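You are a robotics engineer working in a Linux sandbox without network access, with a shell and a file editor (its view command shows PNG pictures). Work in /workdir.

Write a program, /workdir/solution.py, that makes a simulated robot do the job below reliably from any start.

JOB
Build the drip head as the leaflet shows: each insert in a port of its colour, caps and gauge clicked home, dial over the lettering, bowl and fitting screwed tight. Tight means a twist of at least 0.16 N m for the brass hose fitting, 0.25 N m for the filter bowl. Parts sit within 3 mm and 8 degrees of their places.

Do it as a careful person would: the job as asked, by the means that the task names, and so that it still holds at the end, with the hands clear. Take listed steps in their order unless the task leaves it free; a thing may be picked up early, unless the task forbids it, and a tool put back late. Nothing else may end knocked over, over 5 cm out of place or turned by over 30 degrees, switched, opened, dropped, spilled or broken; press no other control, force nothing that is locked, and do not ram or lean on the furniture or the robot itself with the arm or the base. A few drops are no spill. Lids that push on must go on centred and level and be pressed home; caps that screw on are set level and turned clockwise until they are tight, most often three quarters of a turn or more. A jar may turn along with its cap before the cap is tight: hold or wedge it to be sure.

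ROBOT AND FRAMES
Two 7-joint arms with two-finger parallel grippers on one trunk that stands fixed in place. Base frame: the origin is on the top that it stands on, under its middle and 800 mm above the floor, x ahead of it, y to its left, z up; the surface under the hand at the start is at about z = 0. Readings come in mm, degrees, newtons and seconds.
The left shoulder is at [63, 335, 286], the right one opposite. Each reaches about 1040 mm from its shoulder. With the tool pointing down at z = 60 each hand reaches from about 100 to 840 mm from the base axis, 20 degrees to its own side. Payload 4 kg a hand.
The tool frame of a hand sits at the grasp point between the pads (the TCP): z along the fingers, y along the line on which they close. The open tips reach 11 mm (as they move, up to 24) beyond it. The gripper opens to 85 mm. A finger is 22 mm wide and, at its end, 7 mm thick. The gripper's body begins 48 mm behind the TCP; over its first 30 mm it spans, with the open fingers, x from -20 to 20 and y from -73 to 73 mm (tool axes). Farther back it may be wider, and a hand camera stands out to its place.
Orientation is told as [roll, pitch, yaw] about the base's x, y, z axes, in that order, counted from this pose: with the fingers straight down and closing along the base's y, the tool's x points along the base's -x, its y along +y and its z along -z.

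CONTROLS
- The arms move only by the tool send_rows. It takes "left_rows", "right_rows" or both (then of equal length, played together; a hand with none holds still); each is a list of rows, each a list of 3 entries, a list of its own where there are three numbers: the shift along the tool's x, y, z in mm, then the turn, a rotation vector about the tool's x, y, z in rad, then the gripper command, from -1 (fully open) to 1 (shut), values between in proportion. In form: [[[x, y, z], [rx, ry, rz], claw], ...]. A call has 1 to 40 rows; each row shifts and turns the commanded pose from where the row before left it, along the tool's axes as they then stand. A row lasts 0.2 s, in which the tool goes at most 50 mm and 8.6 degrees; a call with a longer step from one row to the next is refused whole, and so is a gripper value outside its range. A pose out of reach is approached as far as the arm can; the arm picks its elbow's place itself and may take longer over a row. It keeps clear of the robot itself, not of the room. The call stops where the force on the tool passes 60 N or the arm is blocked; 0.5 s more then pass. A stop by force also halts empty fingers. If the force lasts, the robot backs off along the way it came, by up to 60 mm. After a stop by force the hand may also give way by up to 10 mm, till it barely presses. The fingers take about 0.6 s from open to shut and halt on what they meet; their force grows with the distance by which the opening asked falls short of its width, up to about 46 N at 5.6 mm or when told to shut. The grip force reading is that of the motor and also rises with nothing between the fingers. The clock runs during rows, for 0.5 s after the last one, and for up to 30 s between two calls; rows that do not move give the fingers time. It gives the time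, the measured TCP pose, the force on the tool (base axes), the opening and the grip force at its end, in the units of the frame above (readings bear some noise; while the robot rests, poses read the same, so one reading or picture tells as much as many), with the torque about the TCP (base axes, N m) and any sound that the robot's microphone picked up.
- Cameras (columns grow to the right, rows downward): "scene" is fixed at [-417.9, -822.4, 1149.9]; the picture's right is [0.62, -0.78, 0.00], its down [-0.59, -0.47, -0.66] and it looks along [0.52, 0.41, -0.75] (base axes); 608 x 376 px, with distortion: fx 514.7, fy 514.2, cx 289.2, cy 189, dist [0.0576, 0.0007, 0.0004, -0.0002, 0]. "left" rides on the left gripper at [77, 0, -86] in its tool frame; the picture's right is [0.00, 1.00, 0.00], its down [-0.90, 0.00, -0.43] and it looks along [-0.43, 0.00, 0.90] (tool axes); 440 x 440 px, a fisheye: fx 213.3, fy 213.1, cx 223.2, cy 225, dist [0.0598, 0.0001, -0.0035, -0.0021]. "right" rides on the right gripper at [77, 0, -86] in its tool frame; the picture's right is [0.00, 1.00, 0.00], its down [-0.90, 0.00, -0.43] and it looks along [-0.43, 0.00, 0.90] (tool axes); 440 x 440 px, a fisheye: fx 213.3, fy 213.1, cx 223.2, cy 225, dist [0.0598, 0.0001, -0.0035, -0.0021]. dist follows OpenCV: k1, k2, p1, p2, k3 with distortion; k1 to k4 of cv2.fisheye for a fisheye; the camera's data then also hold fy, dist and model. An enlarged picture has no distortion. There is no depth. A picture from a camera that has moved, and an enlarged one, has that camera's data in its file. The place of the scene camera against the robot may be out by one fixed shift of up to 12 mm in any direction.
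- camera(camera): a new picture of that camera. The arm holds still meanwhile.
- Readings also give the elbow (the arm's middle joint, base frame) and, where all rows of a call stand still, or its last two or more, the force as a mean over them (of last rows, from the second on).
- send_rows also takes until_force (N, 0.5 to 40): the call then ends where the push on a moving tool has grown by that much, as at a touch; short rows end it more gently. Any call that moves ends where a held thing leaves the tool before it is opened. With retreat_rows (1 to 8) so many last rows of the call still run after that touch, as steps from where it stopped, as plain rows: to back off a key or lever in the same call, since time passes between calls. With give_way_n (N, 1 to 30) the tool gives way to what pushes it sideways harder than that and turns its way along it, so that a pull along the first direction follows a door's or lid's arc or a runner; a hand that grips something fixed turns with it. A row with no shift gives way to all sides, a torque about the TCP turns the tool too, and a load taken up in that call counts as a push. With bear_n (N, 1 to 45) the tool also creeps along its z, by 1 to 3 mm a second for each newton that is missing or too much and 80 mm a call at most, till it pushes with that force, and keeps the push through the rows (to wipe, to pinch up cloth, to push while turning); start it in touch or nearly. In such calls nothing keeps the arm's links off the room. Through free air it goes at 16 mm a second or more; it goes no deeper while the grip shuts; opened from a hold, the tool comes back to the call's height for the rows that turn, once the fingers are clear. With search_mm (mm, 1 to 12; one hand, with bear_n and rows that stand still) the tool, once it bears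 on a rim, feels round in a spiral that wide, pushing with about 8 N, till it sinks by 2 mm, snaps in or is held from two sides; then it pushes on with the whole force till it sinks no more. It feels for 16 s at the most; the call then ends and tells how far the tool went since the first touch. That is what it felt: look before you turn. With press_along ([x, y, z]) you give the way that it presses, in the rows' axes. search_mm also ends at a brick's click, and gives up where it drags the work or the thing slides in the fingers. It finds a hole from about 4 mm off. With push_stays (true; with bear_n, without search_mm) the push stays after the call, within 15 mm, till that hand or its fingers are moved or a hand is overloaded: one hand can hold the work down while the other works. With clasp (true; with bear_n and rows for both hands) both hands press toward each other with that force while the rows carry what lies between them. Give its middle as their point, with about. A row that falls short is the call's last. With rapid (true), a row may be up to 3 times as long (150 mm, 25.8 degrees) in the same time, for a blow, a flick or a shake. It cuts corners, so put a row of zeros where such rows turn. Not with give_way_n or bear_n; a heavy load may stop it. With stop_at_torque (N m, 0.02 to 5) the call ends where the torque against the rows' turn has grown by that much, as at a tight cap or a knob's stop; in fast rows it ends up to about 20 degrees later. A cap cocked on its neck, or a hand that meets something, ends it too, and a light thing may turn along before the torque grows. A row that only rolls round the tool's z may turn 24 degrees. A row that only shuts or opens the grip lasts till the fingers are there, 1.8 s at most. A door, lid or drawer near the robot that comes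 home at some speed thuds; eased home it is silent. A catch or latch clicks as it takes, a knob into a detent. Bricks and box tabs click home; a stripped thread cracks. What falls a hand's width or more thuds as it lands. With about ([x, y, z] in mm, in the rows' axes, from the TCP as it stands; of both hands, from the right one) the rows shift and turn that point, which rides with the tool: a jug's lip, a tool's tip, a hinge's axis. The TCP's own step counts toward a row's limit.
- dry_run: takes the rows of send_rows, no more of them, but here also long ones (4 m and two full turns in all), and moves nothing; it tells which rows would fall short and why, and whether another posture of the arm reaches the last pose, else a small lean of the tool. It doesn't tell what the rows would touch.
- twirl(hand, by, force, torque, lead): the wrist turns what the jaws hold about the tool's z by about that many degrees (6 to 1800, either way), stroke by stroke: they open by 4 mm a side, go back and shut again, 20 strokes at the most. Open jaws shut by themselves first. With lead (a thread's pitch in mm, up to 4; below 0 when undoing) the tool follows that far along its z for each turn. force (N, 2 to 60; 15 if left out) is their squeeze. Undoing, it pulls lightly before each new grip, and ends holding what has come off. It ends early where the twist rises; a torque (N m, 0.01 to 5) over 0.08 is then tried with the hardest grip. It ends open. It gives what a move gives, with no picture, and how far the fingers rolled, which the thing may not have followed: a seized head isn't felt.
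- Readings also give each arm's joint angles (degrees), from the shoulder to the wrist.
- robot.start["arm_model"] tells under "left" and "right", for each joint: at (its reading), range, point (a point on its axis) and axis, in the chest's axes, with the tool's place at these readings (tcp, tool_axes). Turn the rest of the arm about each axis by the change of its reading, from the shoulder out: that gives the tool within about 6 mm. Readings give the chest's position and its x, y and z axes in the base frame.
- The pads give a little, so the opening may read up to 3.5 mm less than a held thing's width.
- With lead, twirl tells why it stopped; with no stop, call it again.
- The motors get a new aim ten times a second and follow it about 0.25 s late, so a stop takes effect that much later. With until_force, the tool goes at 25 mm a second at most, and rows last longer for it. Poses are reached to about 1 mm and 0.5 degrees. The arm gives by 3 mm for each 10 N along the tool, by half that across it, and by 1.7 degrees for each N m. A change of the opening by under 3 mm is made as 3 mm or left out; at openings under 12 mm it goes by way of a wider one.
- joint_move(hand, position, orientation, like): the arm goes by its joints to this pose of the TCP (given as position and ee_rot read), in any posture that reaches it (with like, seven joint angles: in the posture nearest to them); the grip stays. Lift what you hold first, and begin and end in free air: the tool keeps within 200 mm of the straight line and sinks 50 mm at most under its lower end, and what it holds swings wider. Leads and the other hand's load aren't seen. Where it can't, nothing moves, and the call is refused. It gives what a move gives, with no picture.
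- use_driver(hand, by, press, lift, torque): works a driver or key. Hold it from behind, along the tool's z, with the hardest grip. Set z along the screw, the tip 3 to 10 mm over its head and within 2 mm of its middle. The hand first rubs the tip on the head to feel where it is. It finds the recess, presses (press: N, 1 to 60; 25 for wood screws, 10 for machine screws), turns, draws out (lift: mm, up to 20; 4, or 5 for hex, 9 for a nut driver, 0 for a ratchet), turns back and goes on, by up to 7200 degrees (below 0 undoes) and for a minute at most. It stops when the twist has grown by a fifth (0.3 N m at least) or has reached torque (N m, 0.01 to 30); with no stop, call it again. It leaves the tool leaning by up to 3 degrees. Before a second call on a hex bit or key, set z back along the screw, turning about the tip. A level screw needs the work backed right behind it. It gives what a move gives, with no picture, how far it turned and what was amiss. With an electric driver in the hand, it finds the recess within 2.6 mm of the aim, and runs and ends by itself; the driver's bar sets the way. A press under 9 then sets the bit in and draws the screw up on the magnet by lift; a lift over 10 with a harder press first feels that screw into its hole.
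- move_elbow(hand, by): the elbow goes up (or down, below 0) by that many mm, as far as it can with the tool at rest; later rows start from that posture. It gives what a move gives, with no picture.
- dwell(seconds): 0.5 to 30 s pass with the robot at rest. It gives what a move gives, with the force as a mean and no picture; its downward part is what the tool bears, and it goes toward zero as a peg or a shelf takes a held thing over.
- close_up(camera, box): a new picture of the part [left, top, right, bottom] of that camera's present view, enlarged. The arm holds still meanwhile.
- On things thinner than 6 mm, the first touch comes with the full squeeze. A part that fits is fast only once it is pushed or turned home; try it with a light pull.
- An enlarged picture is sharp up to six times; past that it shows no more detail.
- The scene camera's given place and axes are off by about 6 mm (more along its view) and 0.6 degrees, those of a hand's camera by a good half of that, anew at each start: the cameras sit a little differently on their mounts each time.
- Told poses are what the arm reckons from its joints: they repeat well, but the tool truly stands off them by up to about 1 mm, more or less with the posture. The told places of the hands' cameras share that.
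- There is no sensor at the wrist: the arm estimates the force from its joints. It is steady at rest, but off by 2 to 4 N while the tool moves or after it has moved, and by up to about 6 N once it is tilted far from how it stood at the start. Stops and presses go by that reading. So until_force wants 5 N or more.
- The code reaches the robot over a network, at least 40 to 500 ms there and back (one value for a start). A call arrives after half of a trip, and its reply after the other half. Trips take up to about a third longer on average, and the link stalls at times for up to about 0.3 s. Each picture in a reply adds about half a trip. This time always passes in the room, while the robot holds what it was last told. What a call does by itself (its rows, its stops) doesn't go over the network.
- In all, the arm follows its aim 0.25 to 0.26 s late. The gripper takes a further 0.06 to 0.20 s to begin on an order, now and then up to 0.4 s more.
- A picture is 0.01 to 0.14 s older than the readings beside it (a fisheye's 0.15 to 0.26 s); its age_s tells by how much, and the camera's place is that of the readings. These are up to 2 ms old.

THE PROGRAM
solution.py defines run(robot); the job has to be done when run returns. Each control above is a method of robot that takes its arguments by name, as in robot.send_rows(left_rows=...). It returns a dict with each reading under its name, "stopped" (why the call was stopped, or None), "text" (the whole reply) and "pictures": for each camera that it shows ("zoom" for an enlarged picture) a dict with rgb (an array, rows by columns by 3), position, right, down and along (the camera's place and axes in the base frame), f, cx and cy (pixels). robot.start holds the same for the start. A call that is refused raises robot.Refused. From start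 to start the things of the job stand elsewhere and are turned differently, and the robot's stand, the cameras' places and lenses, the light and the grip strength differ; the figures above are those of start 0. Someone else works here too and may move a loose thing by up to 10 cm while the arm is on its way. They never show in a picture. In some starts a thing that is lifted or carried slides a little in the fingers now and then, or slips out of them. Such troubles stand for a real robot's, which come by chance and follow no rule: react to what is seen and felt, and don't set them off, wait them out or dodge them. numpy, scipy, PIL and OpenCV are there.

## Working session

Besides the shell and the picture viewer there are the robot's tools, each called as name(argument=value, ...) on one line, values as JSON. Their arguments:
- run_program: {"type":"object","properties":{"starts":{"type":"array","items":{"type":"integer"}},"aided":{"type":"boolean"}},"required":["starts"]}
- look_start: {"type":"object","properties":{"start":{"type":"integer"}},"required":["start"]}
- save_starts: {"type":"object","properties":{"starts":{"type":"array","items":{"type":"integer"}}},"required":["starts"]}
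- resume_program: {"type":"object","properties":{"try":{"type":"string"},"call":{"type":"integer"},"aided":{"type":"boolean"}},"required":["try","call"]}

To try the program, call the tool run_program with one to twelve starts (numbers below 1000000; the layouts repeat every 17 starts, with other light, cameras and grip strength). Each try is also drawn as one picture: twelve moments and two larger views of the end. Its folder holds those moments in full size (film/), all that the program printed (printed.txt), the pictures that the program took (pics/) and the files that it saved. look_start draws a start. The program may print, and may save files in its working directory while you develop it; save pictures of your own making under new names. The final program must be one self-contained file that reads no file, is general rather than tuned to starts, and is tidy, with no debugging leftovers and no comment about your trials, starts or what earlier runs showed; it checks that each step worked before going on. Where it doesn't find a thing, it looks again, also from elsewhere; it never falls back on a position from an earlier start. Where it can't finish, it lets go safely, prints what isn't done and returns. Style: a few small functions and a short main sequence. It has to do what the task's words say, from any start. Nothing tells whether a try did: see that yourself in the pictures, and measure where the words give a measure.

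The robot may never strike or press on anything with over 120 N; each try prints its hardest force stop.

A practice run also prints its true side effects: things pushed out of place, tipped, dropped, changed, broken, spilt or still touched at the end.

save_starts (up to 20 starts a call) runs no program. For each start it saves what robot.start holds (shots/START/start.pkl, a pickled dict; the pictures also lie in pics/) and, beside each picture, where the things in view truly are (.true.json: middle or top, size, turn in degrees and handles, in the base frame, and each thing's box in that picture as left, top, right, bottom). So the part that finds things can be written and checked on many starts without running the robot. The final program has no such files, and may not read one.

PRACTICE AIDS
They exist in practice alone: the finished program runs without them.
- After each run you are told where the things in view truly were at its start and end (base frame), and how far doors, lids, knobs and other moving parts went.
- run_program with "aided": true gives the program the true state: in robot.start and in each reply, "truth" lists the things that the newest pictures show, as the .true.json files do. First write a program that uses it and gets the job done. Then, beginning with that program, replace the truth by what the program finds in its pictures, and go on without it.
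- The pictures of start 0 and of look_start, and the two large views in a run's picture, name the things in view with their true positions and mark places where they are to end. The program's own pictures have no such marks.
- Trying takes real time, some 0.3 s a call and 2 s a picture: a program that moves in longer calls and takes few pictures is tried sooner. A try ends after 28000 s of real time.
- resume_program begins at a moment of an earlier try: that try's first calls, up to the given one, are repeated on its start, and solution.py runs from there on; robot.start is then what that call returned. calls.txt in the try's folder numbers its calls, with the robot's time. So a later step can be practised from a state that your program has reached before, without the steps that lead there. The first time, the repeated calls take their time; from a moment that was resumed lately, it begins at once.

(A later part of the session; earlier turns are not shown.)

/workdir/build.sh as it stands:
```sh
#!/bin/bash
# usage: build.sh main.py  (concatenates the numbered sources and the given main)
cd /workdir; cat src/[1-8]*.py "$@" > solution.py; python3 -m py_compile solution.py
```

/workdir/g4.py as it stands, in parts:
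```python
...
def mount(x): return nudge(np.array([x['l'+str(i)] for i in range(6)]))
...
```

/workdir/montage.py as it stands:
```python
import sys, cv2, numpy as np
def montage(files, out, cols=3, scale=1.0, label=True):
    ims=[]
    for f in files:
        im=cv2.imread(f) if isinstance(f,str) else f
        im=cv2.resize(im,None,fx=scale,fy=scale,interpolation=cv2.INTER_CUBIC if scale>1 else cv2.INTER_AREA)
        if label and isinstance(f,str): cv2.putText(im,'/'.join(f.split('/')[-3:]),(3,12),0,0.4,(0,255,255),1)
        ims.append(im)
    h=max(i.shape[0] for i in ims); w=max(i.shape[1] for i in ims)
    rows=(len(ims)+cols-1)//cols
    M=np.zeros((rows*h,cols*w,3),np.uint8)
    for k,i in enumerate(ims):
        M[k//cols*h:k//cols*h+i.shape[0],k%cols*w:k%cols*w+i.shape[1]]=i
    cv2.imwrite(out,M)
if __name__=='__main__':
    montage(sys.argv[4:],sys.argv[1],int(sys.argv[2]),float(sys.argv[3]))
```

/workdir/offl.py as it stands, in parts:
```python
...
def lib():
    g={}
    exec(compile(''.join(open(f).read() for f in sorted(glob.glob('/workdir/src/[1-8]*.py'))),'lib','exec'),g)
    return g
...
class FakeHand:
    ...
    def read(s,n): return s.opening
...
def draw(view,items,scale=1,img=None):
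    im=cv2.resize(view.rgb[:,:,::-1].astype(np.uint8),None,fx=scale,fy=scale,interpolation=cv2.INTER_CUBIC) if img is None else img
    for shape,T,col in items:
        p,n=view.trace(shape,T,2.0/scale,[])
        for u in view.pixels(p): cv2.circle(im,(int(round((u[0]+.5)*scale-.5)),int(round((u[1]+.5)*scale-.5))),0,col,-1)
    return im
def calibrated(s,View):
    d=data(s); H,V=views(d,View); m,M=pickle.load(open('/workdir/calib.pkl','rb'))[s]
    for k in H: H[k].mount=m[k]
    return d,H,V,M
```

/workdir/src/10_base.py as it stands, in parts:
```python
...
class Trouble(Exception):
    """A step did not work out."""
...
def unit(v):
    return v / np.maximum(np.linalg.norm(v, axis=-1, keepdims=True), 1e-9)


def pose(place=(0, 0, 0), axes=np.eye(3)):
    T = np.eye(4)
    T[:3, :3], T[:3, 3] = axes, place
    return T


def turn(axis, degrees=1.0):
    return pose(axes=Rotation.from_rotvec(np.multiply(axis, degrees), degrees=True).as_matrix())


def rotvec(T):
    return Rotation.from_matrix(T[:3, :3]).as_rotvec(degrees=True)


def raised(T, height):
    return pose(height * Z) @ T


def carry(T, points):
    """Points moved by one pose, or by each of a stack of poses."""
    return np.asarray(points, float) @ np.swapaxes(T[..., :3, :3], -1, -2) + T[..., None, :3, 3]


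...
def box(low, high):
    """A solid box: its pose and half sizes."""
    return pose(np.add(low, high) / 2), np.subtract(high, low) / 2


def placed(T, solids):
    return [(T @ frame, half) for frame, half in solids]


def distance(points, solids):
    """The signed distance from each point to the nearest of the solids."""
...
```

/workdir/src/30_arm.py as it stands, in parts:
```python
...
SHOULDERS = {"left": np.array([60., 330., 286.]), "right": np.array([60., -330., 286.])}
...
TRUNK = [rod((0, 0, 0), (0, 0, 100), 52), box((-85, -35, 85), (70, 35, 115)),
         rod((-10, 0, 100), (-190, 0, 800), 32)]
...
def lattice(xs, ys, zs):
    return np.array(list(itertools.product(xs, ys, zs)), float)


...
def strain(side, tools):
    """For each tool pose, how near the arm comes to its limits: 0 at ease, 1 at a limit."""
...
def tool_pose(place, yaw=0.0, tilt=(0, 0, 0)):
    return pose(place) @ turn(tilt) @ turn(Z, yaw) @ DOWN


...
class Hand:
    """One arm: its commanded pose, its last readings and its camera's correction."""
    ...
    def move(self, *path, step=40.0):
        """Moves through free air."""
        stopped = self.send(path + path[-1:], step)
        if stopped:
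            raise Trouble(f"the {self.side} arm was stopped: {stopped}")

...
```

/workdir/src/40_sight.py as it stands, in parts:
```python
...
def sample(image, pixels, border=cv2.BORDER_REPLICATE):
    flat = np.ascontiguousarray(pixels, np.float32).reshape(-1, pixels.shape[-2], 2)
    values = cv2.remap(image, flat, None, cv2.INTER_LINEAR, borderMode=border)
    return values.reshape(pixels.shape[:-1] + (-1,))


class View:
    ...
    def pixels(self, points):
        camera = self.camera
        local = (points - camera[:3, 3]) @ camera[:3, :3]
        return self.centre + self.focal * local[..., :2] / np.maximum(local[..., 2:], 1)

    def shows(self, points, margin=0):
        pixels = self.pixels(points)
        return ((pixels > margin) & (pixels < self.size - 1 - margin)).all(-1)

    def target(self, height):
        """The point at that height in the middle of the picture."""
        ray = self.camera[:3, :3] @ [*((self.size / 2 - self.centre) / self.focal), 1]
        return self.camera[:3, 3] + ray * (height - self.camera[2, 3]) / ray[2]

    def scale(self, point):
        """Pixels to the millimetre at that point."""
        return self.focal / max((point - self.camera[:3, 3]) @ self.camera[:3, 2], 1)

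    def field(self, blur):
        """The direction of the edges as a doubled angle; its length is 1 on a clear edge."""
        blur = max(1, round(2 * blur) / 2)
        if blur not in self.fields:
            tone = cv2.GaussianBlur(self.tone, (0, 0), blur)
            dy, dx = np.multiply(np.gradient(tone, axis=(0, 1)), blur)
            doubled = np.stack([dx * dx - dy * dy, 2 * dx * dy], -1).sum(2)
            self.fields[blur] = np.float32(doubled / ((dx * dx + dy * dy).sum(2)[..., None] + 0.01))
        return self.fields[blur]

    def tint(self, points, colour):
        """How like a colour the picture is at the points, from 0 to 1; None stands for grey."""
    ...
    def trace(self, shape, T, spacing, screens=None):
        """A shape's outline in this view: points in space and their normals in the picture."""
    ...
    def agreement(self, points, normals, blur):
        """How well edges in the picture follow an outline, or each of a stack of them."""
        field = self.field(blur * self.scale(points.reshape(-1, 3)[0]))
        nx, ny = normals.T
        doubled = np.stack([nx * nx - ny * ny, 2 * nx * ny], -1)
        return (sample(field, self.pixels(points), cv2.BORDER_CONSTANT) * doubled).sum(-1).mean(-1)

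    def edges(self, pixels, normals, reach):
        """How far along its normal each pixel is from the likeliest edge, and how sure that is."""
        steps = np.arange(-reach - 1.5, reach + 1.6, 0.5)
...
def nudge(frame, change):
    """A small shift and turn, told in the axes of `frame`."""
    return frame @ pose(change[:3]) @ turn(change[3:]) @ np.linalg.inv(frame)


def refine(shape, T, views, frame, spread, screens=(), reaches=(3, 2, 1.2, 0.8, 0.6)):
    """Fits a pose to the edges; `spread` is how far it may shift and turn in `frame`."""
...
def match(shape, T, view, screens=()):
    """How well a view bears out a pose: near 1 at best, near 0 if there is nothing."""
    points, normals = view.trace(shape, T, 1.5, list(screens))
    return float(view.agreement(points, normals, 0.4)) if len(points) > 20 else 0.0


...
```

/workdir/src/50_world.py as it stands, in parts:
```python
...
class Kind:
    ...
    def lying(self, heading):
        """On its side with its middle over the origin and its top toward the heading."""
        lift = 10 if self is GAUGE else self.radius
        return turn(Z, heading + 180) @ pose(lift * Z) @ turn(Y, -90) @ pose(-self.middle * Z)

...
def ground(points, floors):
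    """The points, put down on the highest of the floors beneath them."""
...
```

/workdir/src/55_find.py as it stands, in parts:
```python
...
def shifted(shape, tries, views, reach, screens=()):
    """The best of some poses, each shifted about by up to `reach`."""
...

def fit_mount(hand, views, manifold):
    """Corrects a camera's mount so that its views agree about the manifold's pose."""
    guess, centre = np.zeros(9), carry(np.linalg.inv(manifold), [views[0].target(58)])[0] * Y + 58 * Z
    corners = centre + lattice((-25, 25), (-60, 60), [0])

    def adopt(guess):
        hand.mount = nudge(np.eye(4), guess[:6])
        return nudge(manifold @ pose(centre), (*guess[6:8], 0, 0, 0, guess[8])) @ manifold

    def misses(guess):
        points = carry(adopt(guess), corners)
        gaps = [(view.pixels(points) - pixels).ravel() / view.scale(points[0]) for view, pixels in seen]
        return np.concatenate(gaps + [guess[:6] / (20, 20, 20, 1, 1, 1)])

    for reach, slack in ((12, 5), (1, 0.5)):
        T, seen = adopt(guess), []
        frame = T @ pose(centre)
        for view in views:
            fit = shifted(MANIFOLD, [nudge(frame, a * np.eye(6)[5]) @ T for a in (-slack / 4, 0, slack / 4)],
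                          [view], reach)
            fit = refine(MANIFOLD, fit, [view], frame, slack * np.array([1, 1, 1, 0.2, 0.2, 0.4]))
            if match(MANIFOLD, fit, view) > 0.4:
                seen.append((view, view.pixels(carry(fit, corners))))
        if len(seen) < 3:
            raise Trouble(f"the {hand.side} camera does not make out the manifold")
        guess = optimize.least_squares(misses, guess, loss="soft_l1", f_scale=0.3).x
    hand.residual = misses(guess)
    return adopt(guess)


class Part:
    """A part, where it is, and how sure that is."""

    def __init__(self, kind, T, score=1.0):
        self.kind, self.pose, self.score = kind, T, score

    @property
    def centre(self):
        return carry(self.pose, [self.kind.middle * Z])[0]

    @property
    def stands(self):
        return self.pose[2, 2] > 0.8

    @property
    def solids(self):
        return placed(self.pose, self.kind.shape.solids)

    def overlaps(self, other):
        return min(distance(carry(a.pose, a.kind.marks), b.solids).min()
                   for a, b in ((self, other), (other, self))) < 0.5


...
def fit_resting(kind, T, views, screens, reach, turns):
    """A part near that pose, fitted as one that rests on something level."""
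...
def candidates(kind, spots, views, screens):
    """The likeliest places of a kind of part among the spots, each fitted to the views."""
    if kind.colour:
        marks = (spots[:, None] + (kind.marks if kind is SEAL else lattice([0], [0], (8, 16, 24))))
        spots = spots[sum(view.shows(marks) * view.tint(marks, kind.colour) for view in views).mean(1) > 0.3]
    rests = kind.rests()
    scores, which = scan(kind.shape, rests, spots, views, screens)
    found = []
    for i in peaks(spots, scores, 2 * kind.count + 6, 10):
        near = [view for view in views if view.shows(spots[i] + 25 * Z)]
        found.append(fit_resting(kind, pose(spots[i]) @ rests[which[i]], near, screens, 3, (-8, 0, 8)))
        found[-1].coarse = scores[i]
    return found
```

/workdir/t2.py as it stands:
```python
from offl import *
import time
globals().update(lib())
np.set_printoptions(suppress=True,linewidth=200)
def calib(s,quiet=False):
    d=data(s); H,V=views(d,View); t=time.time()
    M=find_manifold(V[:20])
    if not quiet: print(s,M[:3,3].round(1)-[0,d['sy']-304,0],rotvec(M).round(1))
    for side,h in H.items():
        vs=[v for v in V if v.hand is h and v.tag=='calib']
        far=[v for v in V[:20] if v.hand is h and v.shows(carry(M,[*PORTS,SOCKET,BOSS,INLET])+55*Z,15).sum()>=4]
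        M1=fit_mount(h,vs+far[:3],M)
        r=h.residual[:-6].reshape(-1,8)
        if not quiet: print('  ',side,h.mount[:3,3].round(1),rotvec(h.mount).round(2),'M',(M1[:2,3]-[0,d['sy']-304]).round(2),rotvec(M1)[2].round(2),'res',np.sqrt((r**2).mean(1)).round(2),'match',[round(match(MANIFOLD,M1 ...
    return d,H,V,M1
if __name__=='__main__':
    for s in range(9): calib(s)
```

```bash
cd /workdir && python3 - <<'E'
s=open('/workdir/src/55_find.py').read()
s=s.replace('''        marks = (spots[:, None] + (kind.marks if kind is SEAL else lattice([0], [0], (8, 16, 24))))
        spots = spots[sum(view.shows(marks) * view.tint(marks, kind.colour) for view in views).mean(1) > 0.3]
''','''        marks = kind.marks if kind is SEAL else lattice([0], [0], (8, 16, 24))
        tinted = np.zeros(len(spots), bool)
        for view in views:
            seen = view.shows(spots + 15 * Z)
            if seen.any():
                tinted[seen] |= view.tint(spots[seen, None] + marks, kind.colour).mean(1) > 0.3
        spots = spots[tinted]
''')
open('/workdir/src/55_find.py','w').write(s)
E
(python3 t4.py 0 > o0.txt &  python3 t4.py 6 > o1.txt; wait; cat o0.txt o1.txt)
```

```text
start 0 36518
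  seal 5s 0.89/0.66[0.4] 0.45/0.35(293,140) 0.45/0.37(297,152) 0.45/0.42(305,148)
  strainer 10s 0.86/0.66[1.1] 0.48/0.53(198,-240) 0.42/0.53(258,-369) 0.39/0.56(191,-521)
  screen 12s 0.67/0.51_(256,-383) 0.62/0.55[1.3] 0.54/0.59(205,-243) 0.42/0.57_(287,-359)
  fitting 5s 0.47/0.32_[0.6] 0.21/0.21_(194,208) 0.19/0.26(190,208) 0.10/0.20(199,195)
  bowl 5s 0.70/0.54(373,150) 0.30/0.31_(373,162) 0.29/0.25_(382,162) 0.26/0.29_(387,138)
  red insert 2s 0.80/0.62[0.7] 0.73/0.58[1.0] 0.38/0.37(276,145) 0.22/0.30_(292,173) 0.11/0.38(310,143)
  green insert 1s 0.63/0.45[0.6] 0.59/0.52_[1.1] 0.31/0.28(375,-529) 0.26/0.17_(384,-532) 0.24/0.19_[5.7]
  blue insert 1s 0.87/0.77[0.9] 0.74/0.44[0.9] 0.24/0.36(287,-477) 0.22/0.24_(414,-372) 0.21/0.15_(411,-362)
  cap 24s 0.65/0.49[0.9] 0.55/0.38_(125,-516) 0.52/0.40_(94,-428) 0.52/0.34_(173,-576) 0.49/0.38_(150,-461) 0.44/0.34_[1.1] 0.39/0.34_(279,-382) 0.37/0.35_(175,237) 0.37/0.38(201,-16)
  gauge 24s 0.70/0.56(362,67) 0.61/0.49(472,-516) 0.58/0.49(484,-516) 0.58/0.53_(299,134)
start 6 36972
  seal 3s 0.83/0.70[0.7] 0.52/0.36(303,-61) 0.43/0.42(309,-55) 0.42/0.40(293,-51)
  strainer 11s 0.45/0.50(199,-383) 0.28/0.50_(286,-173) 0.26/0.50(219,-699) 0.20/0.49_(320,-113)
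  screen 12s 0.58/0.59(205,-385) 0.58/0.47_(364,-744) 0.57/0.48[1.1] 0.52/0.45_(179,-752)
  fitting 3s 0.31/0.27_(150,-8) 0.25/0.30(364,-136) 0.18/0.24(364,-129) 0.14/0.25_(369,-131)
  bowl 5s 0.72/0.60_(143,-139) 0.48/0.38_(152,-143) 0.36/0.34_(142,-132) 0.31/0.36_(169,-149)
  red insert 2s 0.80/0.69[1.2] 0.76/0.56[0.8] 0.29/0.38_(293,-30) 0.25/0.34_(315,-33) 0.20/0.38(286,-79)
  green insert 2s 0.83/0.75[0.8] 0.72/0.47[0.5] 0.20/0.18(287,-772) 0.11/0.13_(267,-573) 0.08/0.18_(235,-774)
  blue insert 1s 0.79/0.68[0.7] 0.74/0.45[0.9] 0.29/0.13_(314,-553) 0.18/0.15_(216,-692) 0.13/0.12_(213,-707)
  cap 24s 0.67/0.48[0.5] 0.58/0.40_[0.8] 0.57/0.45_[0.4] 0.42/0.32(235,49) 0.39/0.33_(367,-720) 0.39/0.32_(289,-137) 0.34/0.31_(280,-49) 0.33/0.31_(290,-148) 0.33/0.34_(299,-57)
  gauge 24s 0.73/0.49_(307,-132) 0.45/0.47_(308,-40) 0.42/0.43_(340,-660) 0.32/0.43_(177,-758)
```

```bash
cd /workdir && sed -i 's/near, screens, 3, (-8, 0, 8)))/near, screens, 3, (-8, 0, 8, 172, 180, 188)))/' src/55_find.py && cat > t5.py <<'E'
from offl import *
globals().update(lib())
ims=[]
for s,name,kind in ((0,'cap',CAP),(6,'cap',CAP),(0,'fitting',FITTING),(6,'fitting',FITTING),(2,'fitting',FITTING),(3,'fitting',FITTING)):
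    d,H,V,M=calibrated(s,View); V=V[:20]
    screens=placed(M,SCENERY+[BLOCK]+MANIFOLD.solids)+TRUNK
    for t in d['truth']:
        if name in t['name'] and t['tilt']>45:
            c=np.array(t['centre']); near=[v for v in V if v.shows(c)]
            best=None
            for h in range(0,360,30):
                T=pose(c-kind.radius*Z)@kind.lying(h)@pose(-(kind.height/2-kind.middle)*Z)
                p=fit_resting(kind,T,near,screens,2,(-10,0,10))
                if best is None or p.score>best.score: best=p
            for v in near[:2]:
                im=draw(v,[(kind.shape,best.pose,(0,255,255))],3); u=(v.pixels(c)*3).astype(int)
                im=cv2.copyMakeBorder(im,130,130,130,130,0)[u[1]:u[1]+260,u[0]:u[0]+260].copy()
                cv2.putText(im,f'{best.score:.2f} {match(kind.shape,best.pose,v,screens):.2f} {best.pose[2,2]:.2f}',(3,15),0,0.5,(0,0,255)); ims.append(im)
montage(ims[:24],'v/a.png',6,1); print(len(ims))
E
python3 t5.py
```

```text
27
```

View /workdir/v/a.png

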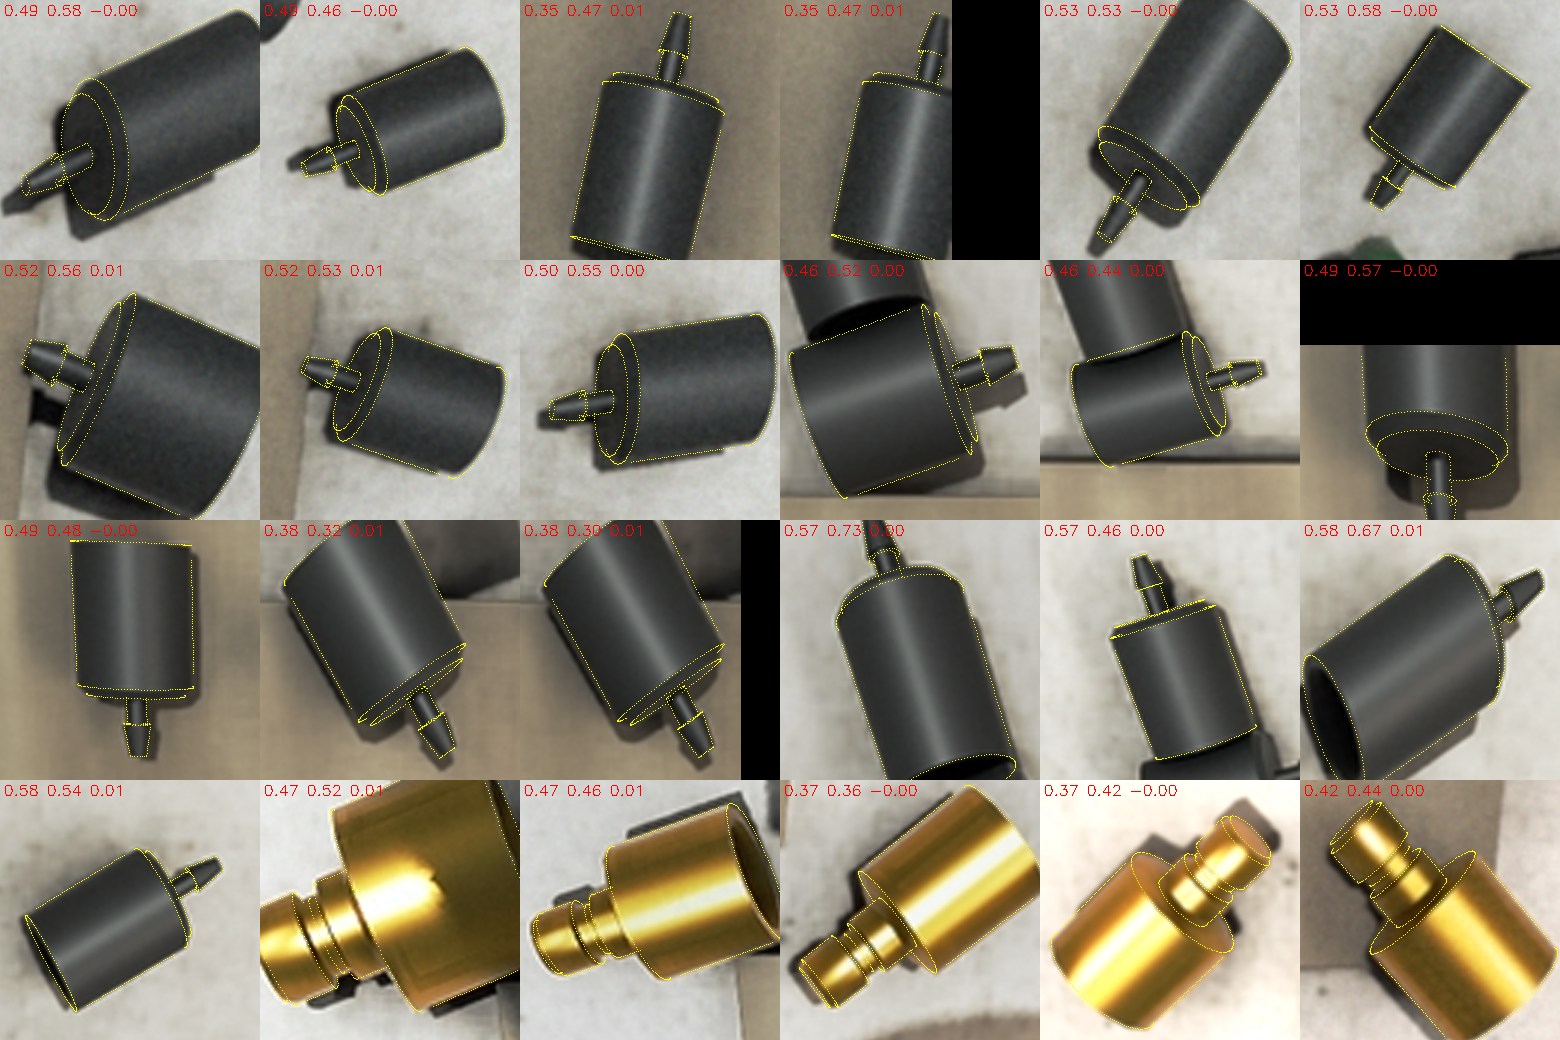

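```bash
cd /workdir && cat > src/20_outline.py <<'E'


# ---------------------------------------------------------------- shapes and their outlines

def turned(profile, rings=(), frame=np.eye(4)):
    """A turned piece: its pose, its profile of (radius, z) from the foot up, and further rings."""
    return frame, profile, rings


def circle(radius, z, spacing):
    a = np.linspace(0, 2 * np.pi, max(int(2 * np.pi * radius / spacing), 4), endpoint=False)
    out = np.stack([np.cos(a), np.sin(a), 0 * a], -1)
    return np.array([radius * out + z * Z, np.cross(Z, out)])


def contour(profile, rings, eye, spacing):
    """Points and tangents on a turned piece's silhouette, sharp creases and further rings."""
    closed = np.array([(0, profile[0][1]), *profile, (0, profile[-1][1])])
    faces = unit(np.diff(closed, axis=0))[:, ::-1] * (1, -1)
    lines = [circle(r, z, spacing) for r, z in rings]
    for (r, z), below, above in zip(profile, faces, faces[1:]):
        ring = circle(r, z, spacing)
        sight = np.stack([ring[0, :, :2] @ eye[:2] / r - r, eye[2] - ring[0, :, 2]], -1)
        fronts = (sight @ below > 0).astype(int) + (sight @ above > 0)
        lines.append(ring[:, (fronts == 1) | (fronts == 2) & (r > 9 and below @ above < 0.5)])
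    for (r0, z0), (r1, z1) in zip(profile, profile[1:]):
        if z1 - z0 > 4:
            lean = (r0 + (r1 - r0) / (z1 - z0) * (eye[2] - z0)) / max(np.hypot(*eye[:2]), 1e-6)
            t = np.linspace(0.1, 0.9, int((z1 - z0) / spacing) + 2)[:, None]
            for side in (-1, 1) if abs(lean) < 1 else ():
                a = np.arctan2(eye[1], eye[0]) + side * np.arccos(lean)
                out = np.array([np.cos(a), np.sin(a), 0])
                start, end = r0 * out + z0 * Z, r1 * out + z1 * Z
                lines.append([start + t * (end - start), unit(end - start) + 0 * t])
    return np.concatenate(lines, axis=1)


def hidden(points, eye, solids, steps=np.geomspace(1, 300, 40)):
    way = eye - points
    steps = np.minimum(np.array(steps)[:, None], np.linalg.norm(way, axis=-1) - 30)
    return distance(points + steps[..., None] * unit(way), solids).min(0) < -0.2


class Shape:
    """A thing made of turned pieces."""

    def __init__(self, *pieces):
        self.pieces = pieces
        self.solids = [(frame @ pose((z0 + z1) / 2 * Z), np.array([min(r0, r1), (z1 - z0) / 2]))
                       for frame, profile, _ in pieces
                       for (r0, z0), (r1, z1) in zip(profile, profile[1:]) if z1 > z0]

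    def outline(self, eye, spacing):
        """The points and tangents of the edges that an eye sees; all in the shape's own frame."""
        lines = []
        for frame, profile, rings in self.pieces:
            points, tangents = contour(profile, rings, carry(np.linalg.inv(frame), [eye])[0], spacing)
            lines.append([carry(frame, points), tangents @ frame[:3, :3].T])
        lines = np.concatenate(lines, axis=1)
        return lines[:, ~hidden(lines[0], eye, self.solids, (1, 2, 4, 8, 14, 22, 32, 45))]
E
(python3 t4.py 0 2 > o0.txt &  python3 t4.py 6 3 > o1.txt; wait; cat o0.txt o1.txt | grep -v -e insert -e seal)
```

```text
start 0 36518
  strainer 10s 0.86/0.69[0.2] 0.71/0.65_(128,-522) 0.64/0.63_(92,-423) 0.58/0.65_(151,-467)
  screen 13s 0.68/0.52_(256,-383) 0.63/0.56[1.3] 0.53/0.57(205,-243) 0.41/0.56_(287,-359)
  fitting 4s 0.67/0.46_[0.6] 0.24/0.20_(171,196) 0.22/0.29(188,210) 0.17/0.19_(164,196)
  bowl 4s 0.70/0.56(373,150) 0.48/0.30(375,152) 0.31/0.36_(374,162) 0.30/0.30_(382,162)
  cap 20s 0.69/0.50_[1.0] 0.64/0.51_[0.8] 0.62/0.51[1.0] 0.62/0.55_[0.7] 0.56/0.47_[1.1] 0.52/0.51(132,-515) 0.50/0.49(306,147) 0.49/0.43(292,145) 0.48/0.40(138,-514)
  gauge 24s 0.71/0.57(362,67) 0.65/0.47(456,-515) 0.63/0.49(473,-518) 0.58/0.53_(298,133)
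start 2 36984
  strainer 10s 0.65/0.65_(139,-709) 0.58/0.59_(184,-769) 0.56/0.58_(198,-762) 0.47/0.64(271,-563)
  screen 12s 0.71/0.63[0.8] 0.55/0.54_(287,-647) 0.47/0.46_(304,-58) 0.46/0.46_(226,-240)
  fitting 3s 0.62/0.42_[0.8] 0.36/0.34(223,-30) 0.35/0.41(365,-133) 0.14/0.29(220,-42)
  bowl 5s 0.63/0.43_(157,-98) 0.45/0.36_(146,-97) 0.35/0.38(153,-90) 0.30/0.29_(145,-112)
  cap 18s 0.69/0.45_[1.0] 0.65/0.47_[1.5] 0.65/0.59_[1.9] 0.64/0.46_[4.7] 0.62/0.55_[1.6] 0.43/0.48(213,-239) 0.30/0.46(277,-642) 0.29/0.38(271,112) 0.25/0.50(287,-635)
  gauge 21s 0.71/0.58_(226,-152) 0.51/0.51(285,-650) 0.37/0.45_(280,-653) 0.34/0.54_(292,-43)
start 6 36972
  strainer 11s 0.55/0.61(199,-383) 0.50/0.57_(179,-748) 0.37/0.57_(304,-58) 0.30/0.68(312,-556)
  screen 13s 0.59/0.50_(364,-744) 0.59/0.56(205,-385) 0.57/0.50[1.1] 0.52/0.45_(179,-752)
  fitting 3s 0.65/0.46_[1.4] 0.36/0.30_(158,7) 0.32/0.40(364,-135) 0.23/0.33(364,-129)
  bowl 5s 0.72/0.66_(147,-136) 0.50/0.40_(144,-135) 0.49/0.27_(149,-133) 0.45/0.37_(154,-142)
  cap 22s 0.68/0.55_[0.4] 0.67/0.54_[0.8] 0.64/0.54[0.6] 0.59/0.44_[1.1] 0.57/0.44_[2.5] 0.55/0.39_[0.2] 0.29/0.45_(147,7) 0.28/0.35_(266,-161) 0.27/0.41(293,-627)
  gauge 25s 0.78/0.54_(307,-131) 0.44/0.43_(347,-634) 0.43/0.46_(308,-44) 0.42/0.57_(290,-41)
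start 3 36544
  strainer 9s 0.81/0.67(282,-376) 0.65/0.69_(113,-461) 0.54/0.55_(292,-411) 0.44/0.63_(439,-512)
  screen 12s 0.63/0.49[4.7] 0.62/0.51_(261,-483) 0.57/0.55(205,-244) 0.54/0.47_(177,-564)
  fitting 4s 0.57/0.45_(248,238) 0.34/0.41_(264,242) 0.27/0.26_(239,234) 0.22/0.25_[4.5]
  bowl 4s 0.64/0.55(374,156) 0.38/0.34(370,162) 0.38/0.28_(385,161) 0.30/0.32_(376,167)
  cap 19s 0.73/0.56_[0.4] 0.69/0.45_[0.9] 0.66/0.49[0.6] 0.65/0.62_[0.2] 0.64/0.46_[0.7] 0.56/0.53_[1.4] 0.47/0.46(200,98) 0.46/0.40(298,154) 0.28/0.39(283,150)
  gauge 21s 0.60/0.48(472,-516) 0.60/0.48(482,-516) 0.56/0.48(461,-516) 0.53/0.48_(296,138)
```

```bash
cd /workdir && python3 - <<'E'
s=open('/workdir/src/40_sight.py').read()
s=s.replace('''            self.fields[blur] = np.float32(doubled / ((dx * dx + dy * dy).sum(2)[..., None] + 0.01))
''','''            energy = (dx * dx + dy * dy).sum(2)
            energy = np.maximum(energy, cv2.GaussianBlur(energy, (0, 0), 1.5 * blur))
            self.fields[blur] = np.float32(doubled / (energy[..., None] + 0.01))
''')
s=s.replace('''        doubled = np.stack([nx * nx - ny * ny, 2 * nx * ny], -1)
        return (sample(field, self.pixels(points), cv2.BORDER_CONSTANT) * doubled).sum(-1).mean(-1)
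''','''        doubled = np.stack([nx * nx - ny * ny, 2 * nx * ny], -1)
        doubled -= doubled.mean(0)
        found = sample(field, self.pixels(points), cv2.BORDER_CONSTANT)
        return np.einsum("...ij,ij->...", found, doubled) / max((doubled ** 2).sum(), 0.7 * len(doubled))
''')
open('/workdir/src/40_sight.py','w').write(s)
E
cat > t3.py <<'E'
from t2 import *
import pickle
C={}
for s in range(9):
    d,H,V,M=calib(s); C[s]=({k:h.mount for k,h in H.items()},M)
pickle.dump(C,open('calib.pkl','wb'))
E
python3 t3.py | grep -v right
cat > t4.py <<'E'
from offl import *
import time
globals().update(lib())
np.set_printoptions(suppress=True,linewidth=200)
NAMES={'red flow insert':'red insert','green flow insert':'green insert','blue flow insert':'blue insert','inlet strainer':'strainer','orange seal':'seal','filter screen':'screen','barbed cap':'cap','brass hose fitting':'fitting'}
for s in map(int,sys.argv[1:]):
    d,H,V,M=calibrated(s,View); V=V[:20]; t0=time.time()
    screens=placed(M,SCENERY+[BLOCK]+MANIFOLD.solids)+TRUNK
    spots=ground(carry(M,lattice(np.arange(-240,220,3),np.arange(-500,500,3),[0])),placed(M,[TABLE,BOARD,RAILS]))
    spots=spots[distance(spots+10*Z,screens)>5]
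    found=[]; line=f'start {s}:'
    for kind in [SEAL,BOWL,FITTING,*INSERTS.values(),CAP,GAUGE,SCREEN,STRAINER]:
        sol=[x for p in found for x in p.solids]
        spots=spots[distance(spots+8*Z,sol)>5]
        F=sorted(candidates(kind,spots,V,screens+sol),key=lambda p:-p.score)
        tru=[np.array(x['centre']) for x in d['truth'] if NAMES[x['name']]==kind.name]
        out=[];n=0
        for p in F:
            if any(p.overlaps(q) for q in found): continue
            c=carry(p.pose,[kind.height/2*Z])[0]
            e=min([np.linalg.norm(c-x) for x in tru],default=-1)
            if n==kind.count: out.append('|')
            out.append(f"{p.score:.2f}{'' if p.stands else '_'}"+(f"[{e:.1f}]" if 0<=e<6 else f"({c[0]:.0f},{c[1]:.0f})" if n<kind.count else ''))
            n+=1
            if n>kind.count: break
            found.append(p)
        line+=f'\n  {kind.name} '*(kind in (SEAL,CAP,GAUGE))+f' {kind.name[:3]} '*(kind not in (SEAL,CAP,GAUGE))+' '.join(out)
    print(line,f'{time.time()-t0:.0f}s',flush=True)
    pickle.dump([(p.kind.name,p.pose,p.score) for p in found],open(f'found{s}.pkl','wb'))
E
export OMP_NUM_THREADS=1; (python3 t4.py 0 2 4 7 8 > o0.txt &  python3 t4.py 6 3 1 5 > o1.txt; wait; cat o0.txt o1.txt)
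```

```text
0 [297.5   1.5   0. ] [0. 0. 0.]
   left [ 0.8 -0.1  3.1] [-0.17  0.11  0.04] M [297.84  -0.89] -0.36 res [0.12 0.13 0.08 0.09] match [0.81, 0.77, 0.76, 0.78] 5.5
1 [295.   -3.5   0. ] [0. 0. 0.]
   left [ 2.3  2.2 -0.2] [-0.   -0.13 -0.07] M [297.68  -1.51] -0.11 res [0.2  0.19 0.13 0.21] match [0.81, 0.73, 0.7, 0.77] 5.2
2 [300.   4.   0.] [0. 0. 0.]
   left [0.9 0.5 4.8] [ 0.24 -0.11 -0.06] M [297.92  -1.37] -0.09 res [0.18 0.12 0.48 0.3 ] match [0.71, 0.7, 0.67, 0.66] 5.1
3 [297.5  -3.5   0. ] [0. 0. 0.]
   left [1.2 0.  0.1] [ 0.6   0.03 -0.04] M [297.87  -2.14] -0.04 res [0.34 0.16 0.19 0.49] match [0.6, 0.46, 0.51, 0.55] 5.0
4 [300.   -3.5   0. ] [0. 0. 0.]
   left [-1.7 -3.8  2.5] [ 0.08 -0.2  -0.08] M [297.94  -1.08] -0.4 res [0.07 0.08 0.1  0.08] match [0.77, 0.74, 0.75, 0.78] 4.9
5 [295.   -3.5   0. ] [0. 0. 0.]
   left [-1.2 -0.9  3.8] [-0.27  0.18  0.07] M [297.28   0.57] 0.04 res [0.11 0.12 0.11 0.09] match [0.8, 0.75, 0.76, 0.75] 4.9
6 [297.5  -3.5   0. ] [0. 0. 0.]
   left [-0.3 -0.9  2.2] [-0.18  0.02  0.01] M [298.27  -0.69] -0.15 res [0.05 0.08 0.09 0.1 ] match [0.82, 0.77, 0.77, 0.73] 4.9
7 [300.8  -0.6   0. ] [0. 0. 1.]
   left [ 2.9  2.4 -4.4] [-0.29 -0.47 -0.15] M [298.63  -1.26] 0.32 res [0.3  0.21 0.16 0.31] match [0.8, 0.76, 0.73, 0.75] 5.0
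8 [300.  -1.   0.] [0. 0. 0.]
   left [-0.2  0.5  3.8] [-0.07 -0.13 -0.05] M [298.07  -1.29] 0.09 res [0.12 0.1  0.05 0.12] match [0.79, 0.77, 0.75, 0.74] 5.1
Still running in the background as job /tmp/bash_jobs.1000/e98c17424eef (pid 3986).
```

```bash
cd /workdir && cat o0.txt o1.txt
```

```text
start 0:
  seal 0.85[0.5] | 0.13 bow 0.54(374,149) fit 0.62_[1.0] | 0.05_ red 0.72[0.9] 0.63[1.2] | 0.06_ gre 0.67_[0.6] 0.61[0.8] | 0.14 blu 0.69[2.0] 0.46_(409,-368) | 0.41_
  cap 0.62_[1.1] 0.56[1.2] 0.55_[0.9] 0.50_[1.2] 0.50_[4.7] 0.42_[1.2] | 0.32
  gauge 0.66(362,67) | 0.33 scr 0.60[1.5] | 0.39 str 0.90[0.5] | 0.51 100s
start 2:
  seal 0.92[0.5] | 0.20 bow 0.53_(157,-98) fit 0.52_[0.8] | 0.26 red 0.76[1.5] 0.69[1.5] | 0.04_ gre 0.66[1.5] 0.51[1.3] | 0.25_ blu 0.70[1.8] 0.34_(180,-676)
  cap 0.64_[1.1] 0.62_[1.5] 0.60_[2.0] 0.60_[1.1] 0.58_[1.6] 0.51_[1.6] | 0.36
  gauge 0.57_(226,-150) | 0.34 scr 0.66[0.8] | 0.38_ str 0.42(69,-21) | 0.42_ 105s
start 4:
  seal 0.89[2.3] | 0.31 bow 0.59(375,148) fit 0.55_[2.5] | 0.33 red 0.72[0.4] 0.63[0.7] | 0.07 gre 0.69[0.9] 0.52[0.5] | 0.27_ blu 0.76[0.9] 0.73[0.3]
  cap 0.69_[1.8] 0.63_[0.4] 0.62_[1.3] 0.61_[0.4] 0.51_(153,93) 0.41_[0.9] | 0.35_
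  gauge 0.48_(314,202) | 0.35 scr 0.50[1.1] | 0.41_ str 0.55(271,-512) | 0.47_ 106s
start 7:
  seal 0.83[3.2] | 0.12 bow 0.59_(300,443) fit 0.59_[3.5] red 0.73[0.3] 0.66[0.1] gre 0.64[0.2] 0.60[0.9] | 0.03_ blu 0.75[0.5] 0.69[0.2]
  cap 0.64_[1.3] 0.60_[0.1] 0.59_[3.3] 0.58_[1.5] 0.52_[0.3] 0.52[0.9] | 0.36_
  gauge 0.76(269,-430) | 0.63 scr 0.64[3.4] | 0.40_ str 0.98[3.1] | 0.67 103s
start 8:
  seal 0.85[0.3] | 0.13 bow 0.62(374,49) fit 0.61_[0.9] | 0.21 red 0.73[0.4] 0.67[0.2] | 0.19_ gre 0.57[0.2] 0.53[1.2] | 0.07_ blu 0.74[0.5] 0.51[0.5]
  cap 0.65_[1.0] 0.64_[1.1] 0.60_[0.1] 0.58_[0.7] 0.57_[1.4] 0.49_(355,73) | 0.44_
  gauge 0.61_(271,-42) | 0.58 scr 0.51_(254,-735) | 0.49 str 0.49(290,-523) | 0.41_ 101s
start 6:
  seal 0.92[0.7] | 0.21 bow 0.61_(147,-135) fit 0.59_[1.4] | 0.29 red 0.79[1.0] 0.60[0.6] | 0.22_ gre 0.67[1.7] 0.53[1.1] | 0.04_ blu 0.70[0.7] 0.65[0.8] | 0.06_
  cap 0.62_[0.7] 0.62[0.6] 0.61_[0.5] 0.56_[1.2] 0.48_[0.2] 0.41_[2.5] | 0.37
  gauge 0.63_(307,-131) | 0.29 scr 0.56[1.0] | 0.41_ str 0.62_[1.6] | 0.50_ 103s
start 3:
  seal 0.72[5.3] | 0.13 bow 0.50(374,156) fit 0.48_[5.8] | 0.26_ red 0.73[0.4] 0.64[0.5] | 0.06 gre 0.63[0.5] 0.48[0.8] | 0.14_ blu 0.74[0.6] 0.65[0.6]
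  cap 0.70_[0.3] 0.64_[1.0] 0.57[0.6] 0.53_(296,-416) 0.50_[0.9] 0.46_[0.5] | 0.38
  gauge 0.46_(196,44) | 0.34 scr 0.62[4.5] | 0.37_ str 0.53(272,-513) | 0.45_ 101s
start 1:
  seal 0.87[2.6] | 0.05 bow 0.58(375,248) fit 0.54_[3.1] | 0.20 red 0.74[0.6] 0.71[1.6] gre 0.72[0.9] 0.71[1.9] | 0.09_ blu 0.73[2.0] 0.70[1.9]
  cap 0.61_[1.0] 0.55_[1.1] 0.54_[2.4] 0.52_[1.1] 0.42_[2.8] 0.42(241,193) | 0.35_
  gauge 0.67_(313,347) | 0.34 scr 0.37_(260,247) | 0.34_ str 0.46_(399,-393) | 0.41 101s
start 5:
  seal 0.77[0.9] | 0.06 bow 0.61(373,50) fit 0.49_[0.8] | 0.21_ red 0.70[0.4] 0.70[0.2] | 0.13_ gre 0.68[1.0] 0.56[0.6] | 0.16_ blu 0.67[1.0] 0.63[0.7] | 0.18_
  cap 0.69_[0.9] 0.62_[0.3] 0.57_[0.9] 0.54[0.6] 0.44_(354,75) 0.36_[3.8] | 0.34
  gauge 0.63(269,-730) | 0.50_ scr 0.44_(373,123) | 0.37_ str 0.62[2.5] | 0.34 100s
```

```bash
cd /workdir && cat > t5.py <<'E'
from offl import *
globals().update(lib())
ims=[]
for s,c,kind in ((2,(257,43,0),STRAINER),(4,(137,24,0),STRAINER),(8,(119,21,0),STRAINER),(3,(125,24,0),STRAINER),(1,(194,198,13),STRAINER),(8,(120,-22,0),SCREEN),(1,(240,193,13),SCREEN),(5,(172,-16,0),SCREEN),(8,(213,-113,13),CAP),(1,(241,264,13),CAP),(5,(108,-558,0),CAP),(5,(344,-622,0),CAP),(2,(176,-671,0),INSERTS['blue']),(0,(400,-368,13),INSERTS['blue']),(7,(363,267,13),GAUGE)):
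    d,H,V,M=calibrated(s,View); V=V[:20]
    c=np.array(c,float)
    for v in [v for v in V if v.shows(c+14*Z)][:2]:
        im=draw(v,[(kind.shape,pose(c),(0,255,255))]*(kind is not CAP),2); u=(v.pixels(c+14*Z)*2).astype(int)
        im=cv2.copyMakeBorder(im,110,110,110,110,0)[u[1]:u[1]+220,u[0]:u[0]+220].copy()
        cv2.putText(im,f'{s} {kind.name} {v.hand.side[0]} {match(kind.shape,pose(c),v):.2f}',(3,15),0,0.5,(0,0,255)); ims.append(im)
montage(ims,'v/a.png',7,1); print(len(ims))
E
python3 t5.py
```

```text
26
```

View /workdir/v/a.png

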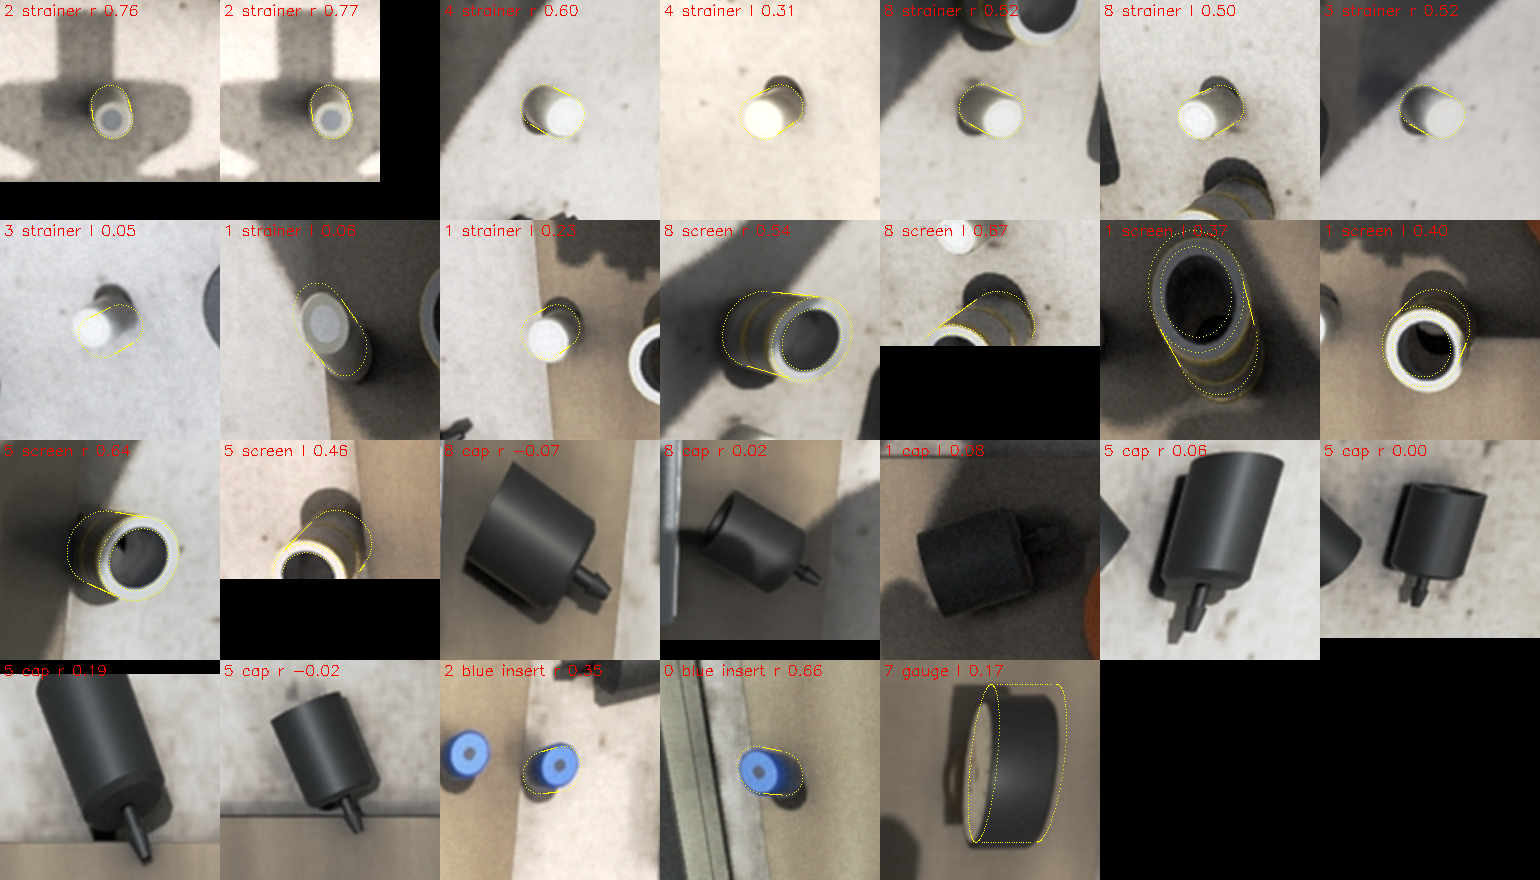

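```bash
cd /workdir && python3 - <<'E'
s=open('/workdir/src/55_find.py').read()
a=s.index('def fit_mount'); b=s.index('class Part:')
s=s[:a]+'''def fit_mount(hand, views, manifold):
    """Corrects a camera's mount so that its views agree about the manifold's pose."""
    def adopt(guess):
        hand.mount = nudge(np.eye(4), guess[:6])
        return manifold @ pose((*guess[6:8], 0)) @ turn(Z, guess[8])

    def misses(guess):
        T = adopt(guess)
        gaps = [(view.pixels(carry(T, points)) - pixels).ravel() / scale for view, points, pixels, scale in seen]
        return np.concatenate(gaps + [guess[:6] / (5, 5, 5, 0.4, 0.4, 0.4)])

    guess = np.zeros(9)
    for reach, slack in ((12, 4), (2, 1), (0, 0.5)):
        T, seen = adopt(guess), []
        for view in views:
            frame = pose(view.target(58))
            tries = [nudge(frame, a * np.eye(6)[5]) @ T for a in (-slack / 3, 0, slack / 3)]
            fit = refine(MANIFOLD, shifted(MANIFOLD, tries, [view], reach), [view], frame,
                         slack * np.array([1, 1, 1, 0.2, 0.2, 0.4]))
            if match(MANIFOLD, fit, view) > 0.35:
                points = view.trace(MANIFOLD, fit, 15, [])[0]
                seen.append((view, carry(np.linalg.inv(fit), points), view.pixels(points),
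                             view.scale(frame[:3, 3])))
        if len(seen) < 4:
            raise Trouble(f"the {hand.side} camera does not make out the manifold")
        guess = optimize.least_squares(misses, guess, loss="soft_l1", f_scale=0.3).x
    hand.residual = [np.sqrt(np.mean((v.pixels(carry(adopt(guess), p)) - u) ** 2)) / k for v, p, u, k in seen]
    return adopt(guess)


'''+s[b:]
open('/workdir/src/55_find.py','w').write(s)
E
cat > src/60_bench.py <<'E'


# ---------------------------------------------------------------- what the robot knows

class Bench:
    """The two hands and what is known about the things in front of them."""

    def __init__(self, robot):
        self.hands = [Hand(robot, "left"), Hand(robot, "right")]
        self.scenery = TRUNK + [box((100, -900, -100), (900, 900, 240)), box((450, -900, 0), (900, 900, 300))]
        self.floors, self.loose, self.fitted = [], [], []
        self.manifold = self.origin = None

    def solids(self, but=None):
        fixed = self.scenery + self.floors
        if self.manifold is not None:
            fixed += placed(self.manifold, MANIFOLD.solids)
        return fixed + [solid for part in self.loose + self.fitted if part is not but for solid in part.solids]

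    def other(self, hand):
        return self.hands[hand is self.hands[0]]

    def travel(self, hand, goal, then=(), but=None):
        """Takes a hand to a pose, once the other one is out of the way."""
        self.park(self.other(hand))
        return hand.travel(goal, self.solids(but) + self.other(hand).solids(), then)

    def park(self, hand):
        side = 1 if hand.side == "left" else -1
        rest = tool_pose((230, 620 * side, 340), -90 * side)
        if np.linalg.norm(hand.aim[:3, 3] - rest[:3, 3]) > 30 and not hand.travel(rest, self.solids()):
            raise Trouble(f"the {hand.side} arm finds no way to its resting place")

    def photograph(self, ys):
        """Views of the bench from high up, two from each of these places along it."""
        views = []
        for k, y in sorted(enumerate(ys), key=lambda stop: (stop[1] > 0, abs(stop[1]))):
            hand, side = (self.hands[0], 1) if y > 0 else (self.hands[1], -1)
            if self.travel(hand, tool_pose((250 + 70 * (k % 2), y - 77 * side, 330), -90 * side)):
                views += [hand.look(lattice(xs, (y - 120, y + 120), [20])) for xs in ((60, 300), (260, 500))]
        return views

    def find_manifold(self):
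        for hand in self.hands:
            hand.move(raised(hand.aim, 360 - hand.aim[2, 3]))
        views = []
        for ys in ((0, -200, -400), (100, 300, 500, -100, -300, -500, -700)):
            views += self.photograph(ys)
            found = find_manifold(views)
            if found is not None:
                return self.lay_out(found)
        raise Trouble("the manifold is nowhere to be seen")

    def lay_out(self, manifold):
        self.manifold = self.origin = manifold
        self.scenery = TRUNK + placed(manifold, SCENERY + [HOLDER])
        self.floors = placed(manifold, FLOORS)

    def calibrate(self, hand):
        """Looks at the manifold from all round, near and far, to correct the camera's mount."""
        line = carry(self.manifold, lattice([0], np.arange(-60, 160, 10), [0]))
        spot = line[np.argmin(np.maximum(np.linalg.norm(line - SHOULDERS[hand.side], axis=1), 690))]
        out = unit((spot - SHOULDERS[hand.side]) * (1, 1, 0))
        middle, views = np.degrees(np.arctan2(out[1], out[0])) + 180, []
        for yaw, height in ((135, 150), (45, 150), (-45, 150), (-135, 150), (-60, 310), (60, 310)):
            tools = np.array([tool_pose(spot + height * Z - back * out, middle + yaw) for back in range(0, 200, 10)])
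            if self.travel(hand, tools[np.argmin(np.maximum(strain(hand.side, tools), 0.3))]):
                reach = 0.3 * height + 50
                views.append(hand.look(spot + lattice((-45, 45), (-reach, reach), [55])))
        return fit_mount(hand, views, self.manifold)
E
cat > exp/gather.py <<'E'
import pickle
def run(robot):
    out=[]; last=[None]; cu=robot.close_up; tag=['search']
    def close_up(**k):
        last[0]=cu(**k); return last[0]
    robot.close_up=close_up
    look=Hand.look
    def rec(h,pts):
        v=look(h,pts); r=last[0]
        out.append(dict(tag=tag[0],side=h.side,pose=h.pose.copy(),opening=float(h.read('opening')),pic=dict(r['pictures']['zoom']),joints=h.read('joint angles'),truth=None))
        return v
    Hand.look=rec
    B=Bench(robot); L,R=B.hands
    truth=robot.start['truth']
    sy=[t['centre'][1] for t in truth if 'seal' in t['name']][0]
    try:
        B.find_manifold(); tag[0]='calib'
        Ms=[B.calibrate(h) for h in (R,L)]
        for h,M in zip((R,L),Ms): print(h.side,h.mount[:3,3].round(1),rotvec(h.mount).round(2),M[:2,3].round(1),rotvec(M)[2].round(2),np.round(h.residual,2))
        B.lay_out(Ms[0]); tag[0]='survey'
        B.photograph(B.origin[1,3]+np.arange(-450,451,100))
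        for t in truth:
            if t['tilt']>45 and 'insert' in t['name']:
                c=np.array(t['centre']); tag[0]='near'
                for yaw in (45,135,225,315):
                    T=tool_pose([min(c[0],370),c[1],250],yaw)
                    if B.travel(R,T): R.look(c+lattice(*[(-18,18)]*3))
    finally:
        pickle.dump(dict(views=out,truth=truth,sy=sy,mounts={h.side:h.mount for h in B.hands},M=B.origin),open('data.pkl','wb'))
E
./build.sh exp/gather.py && echo built
```

```text
built
```

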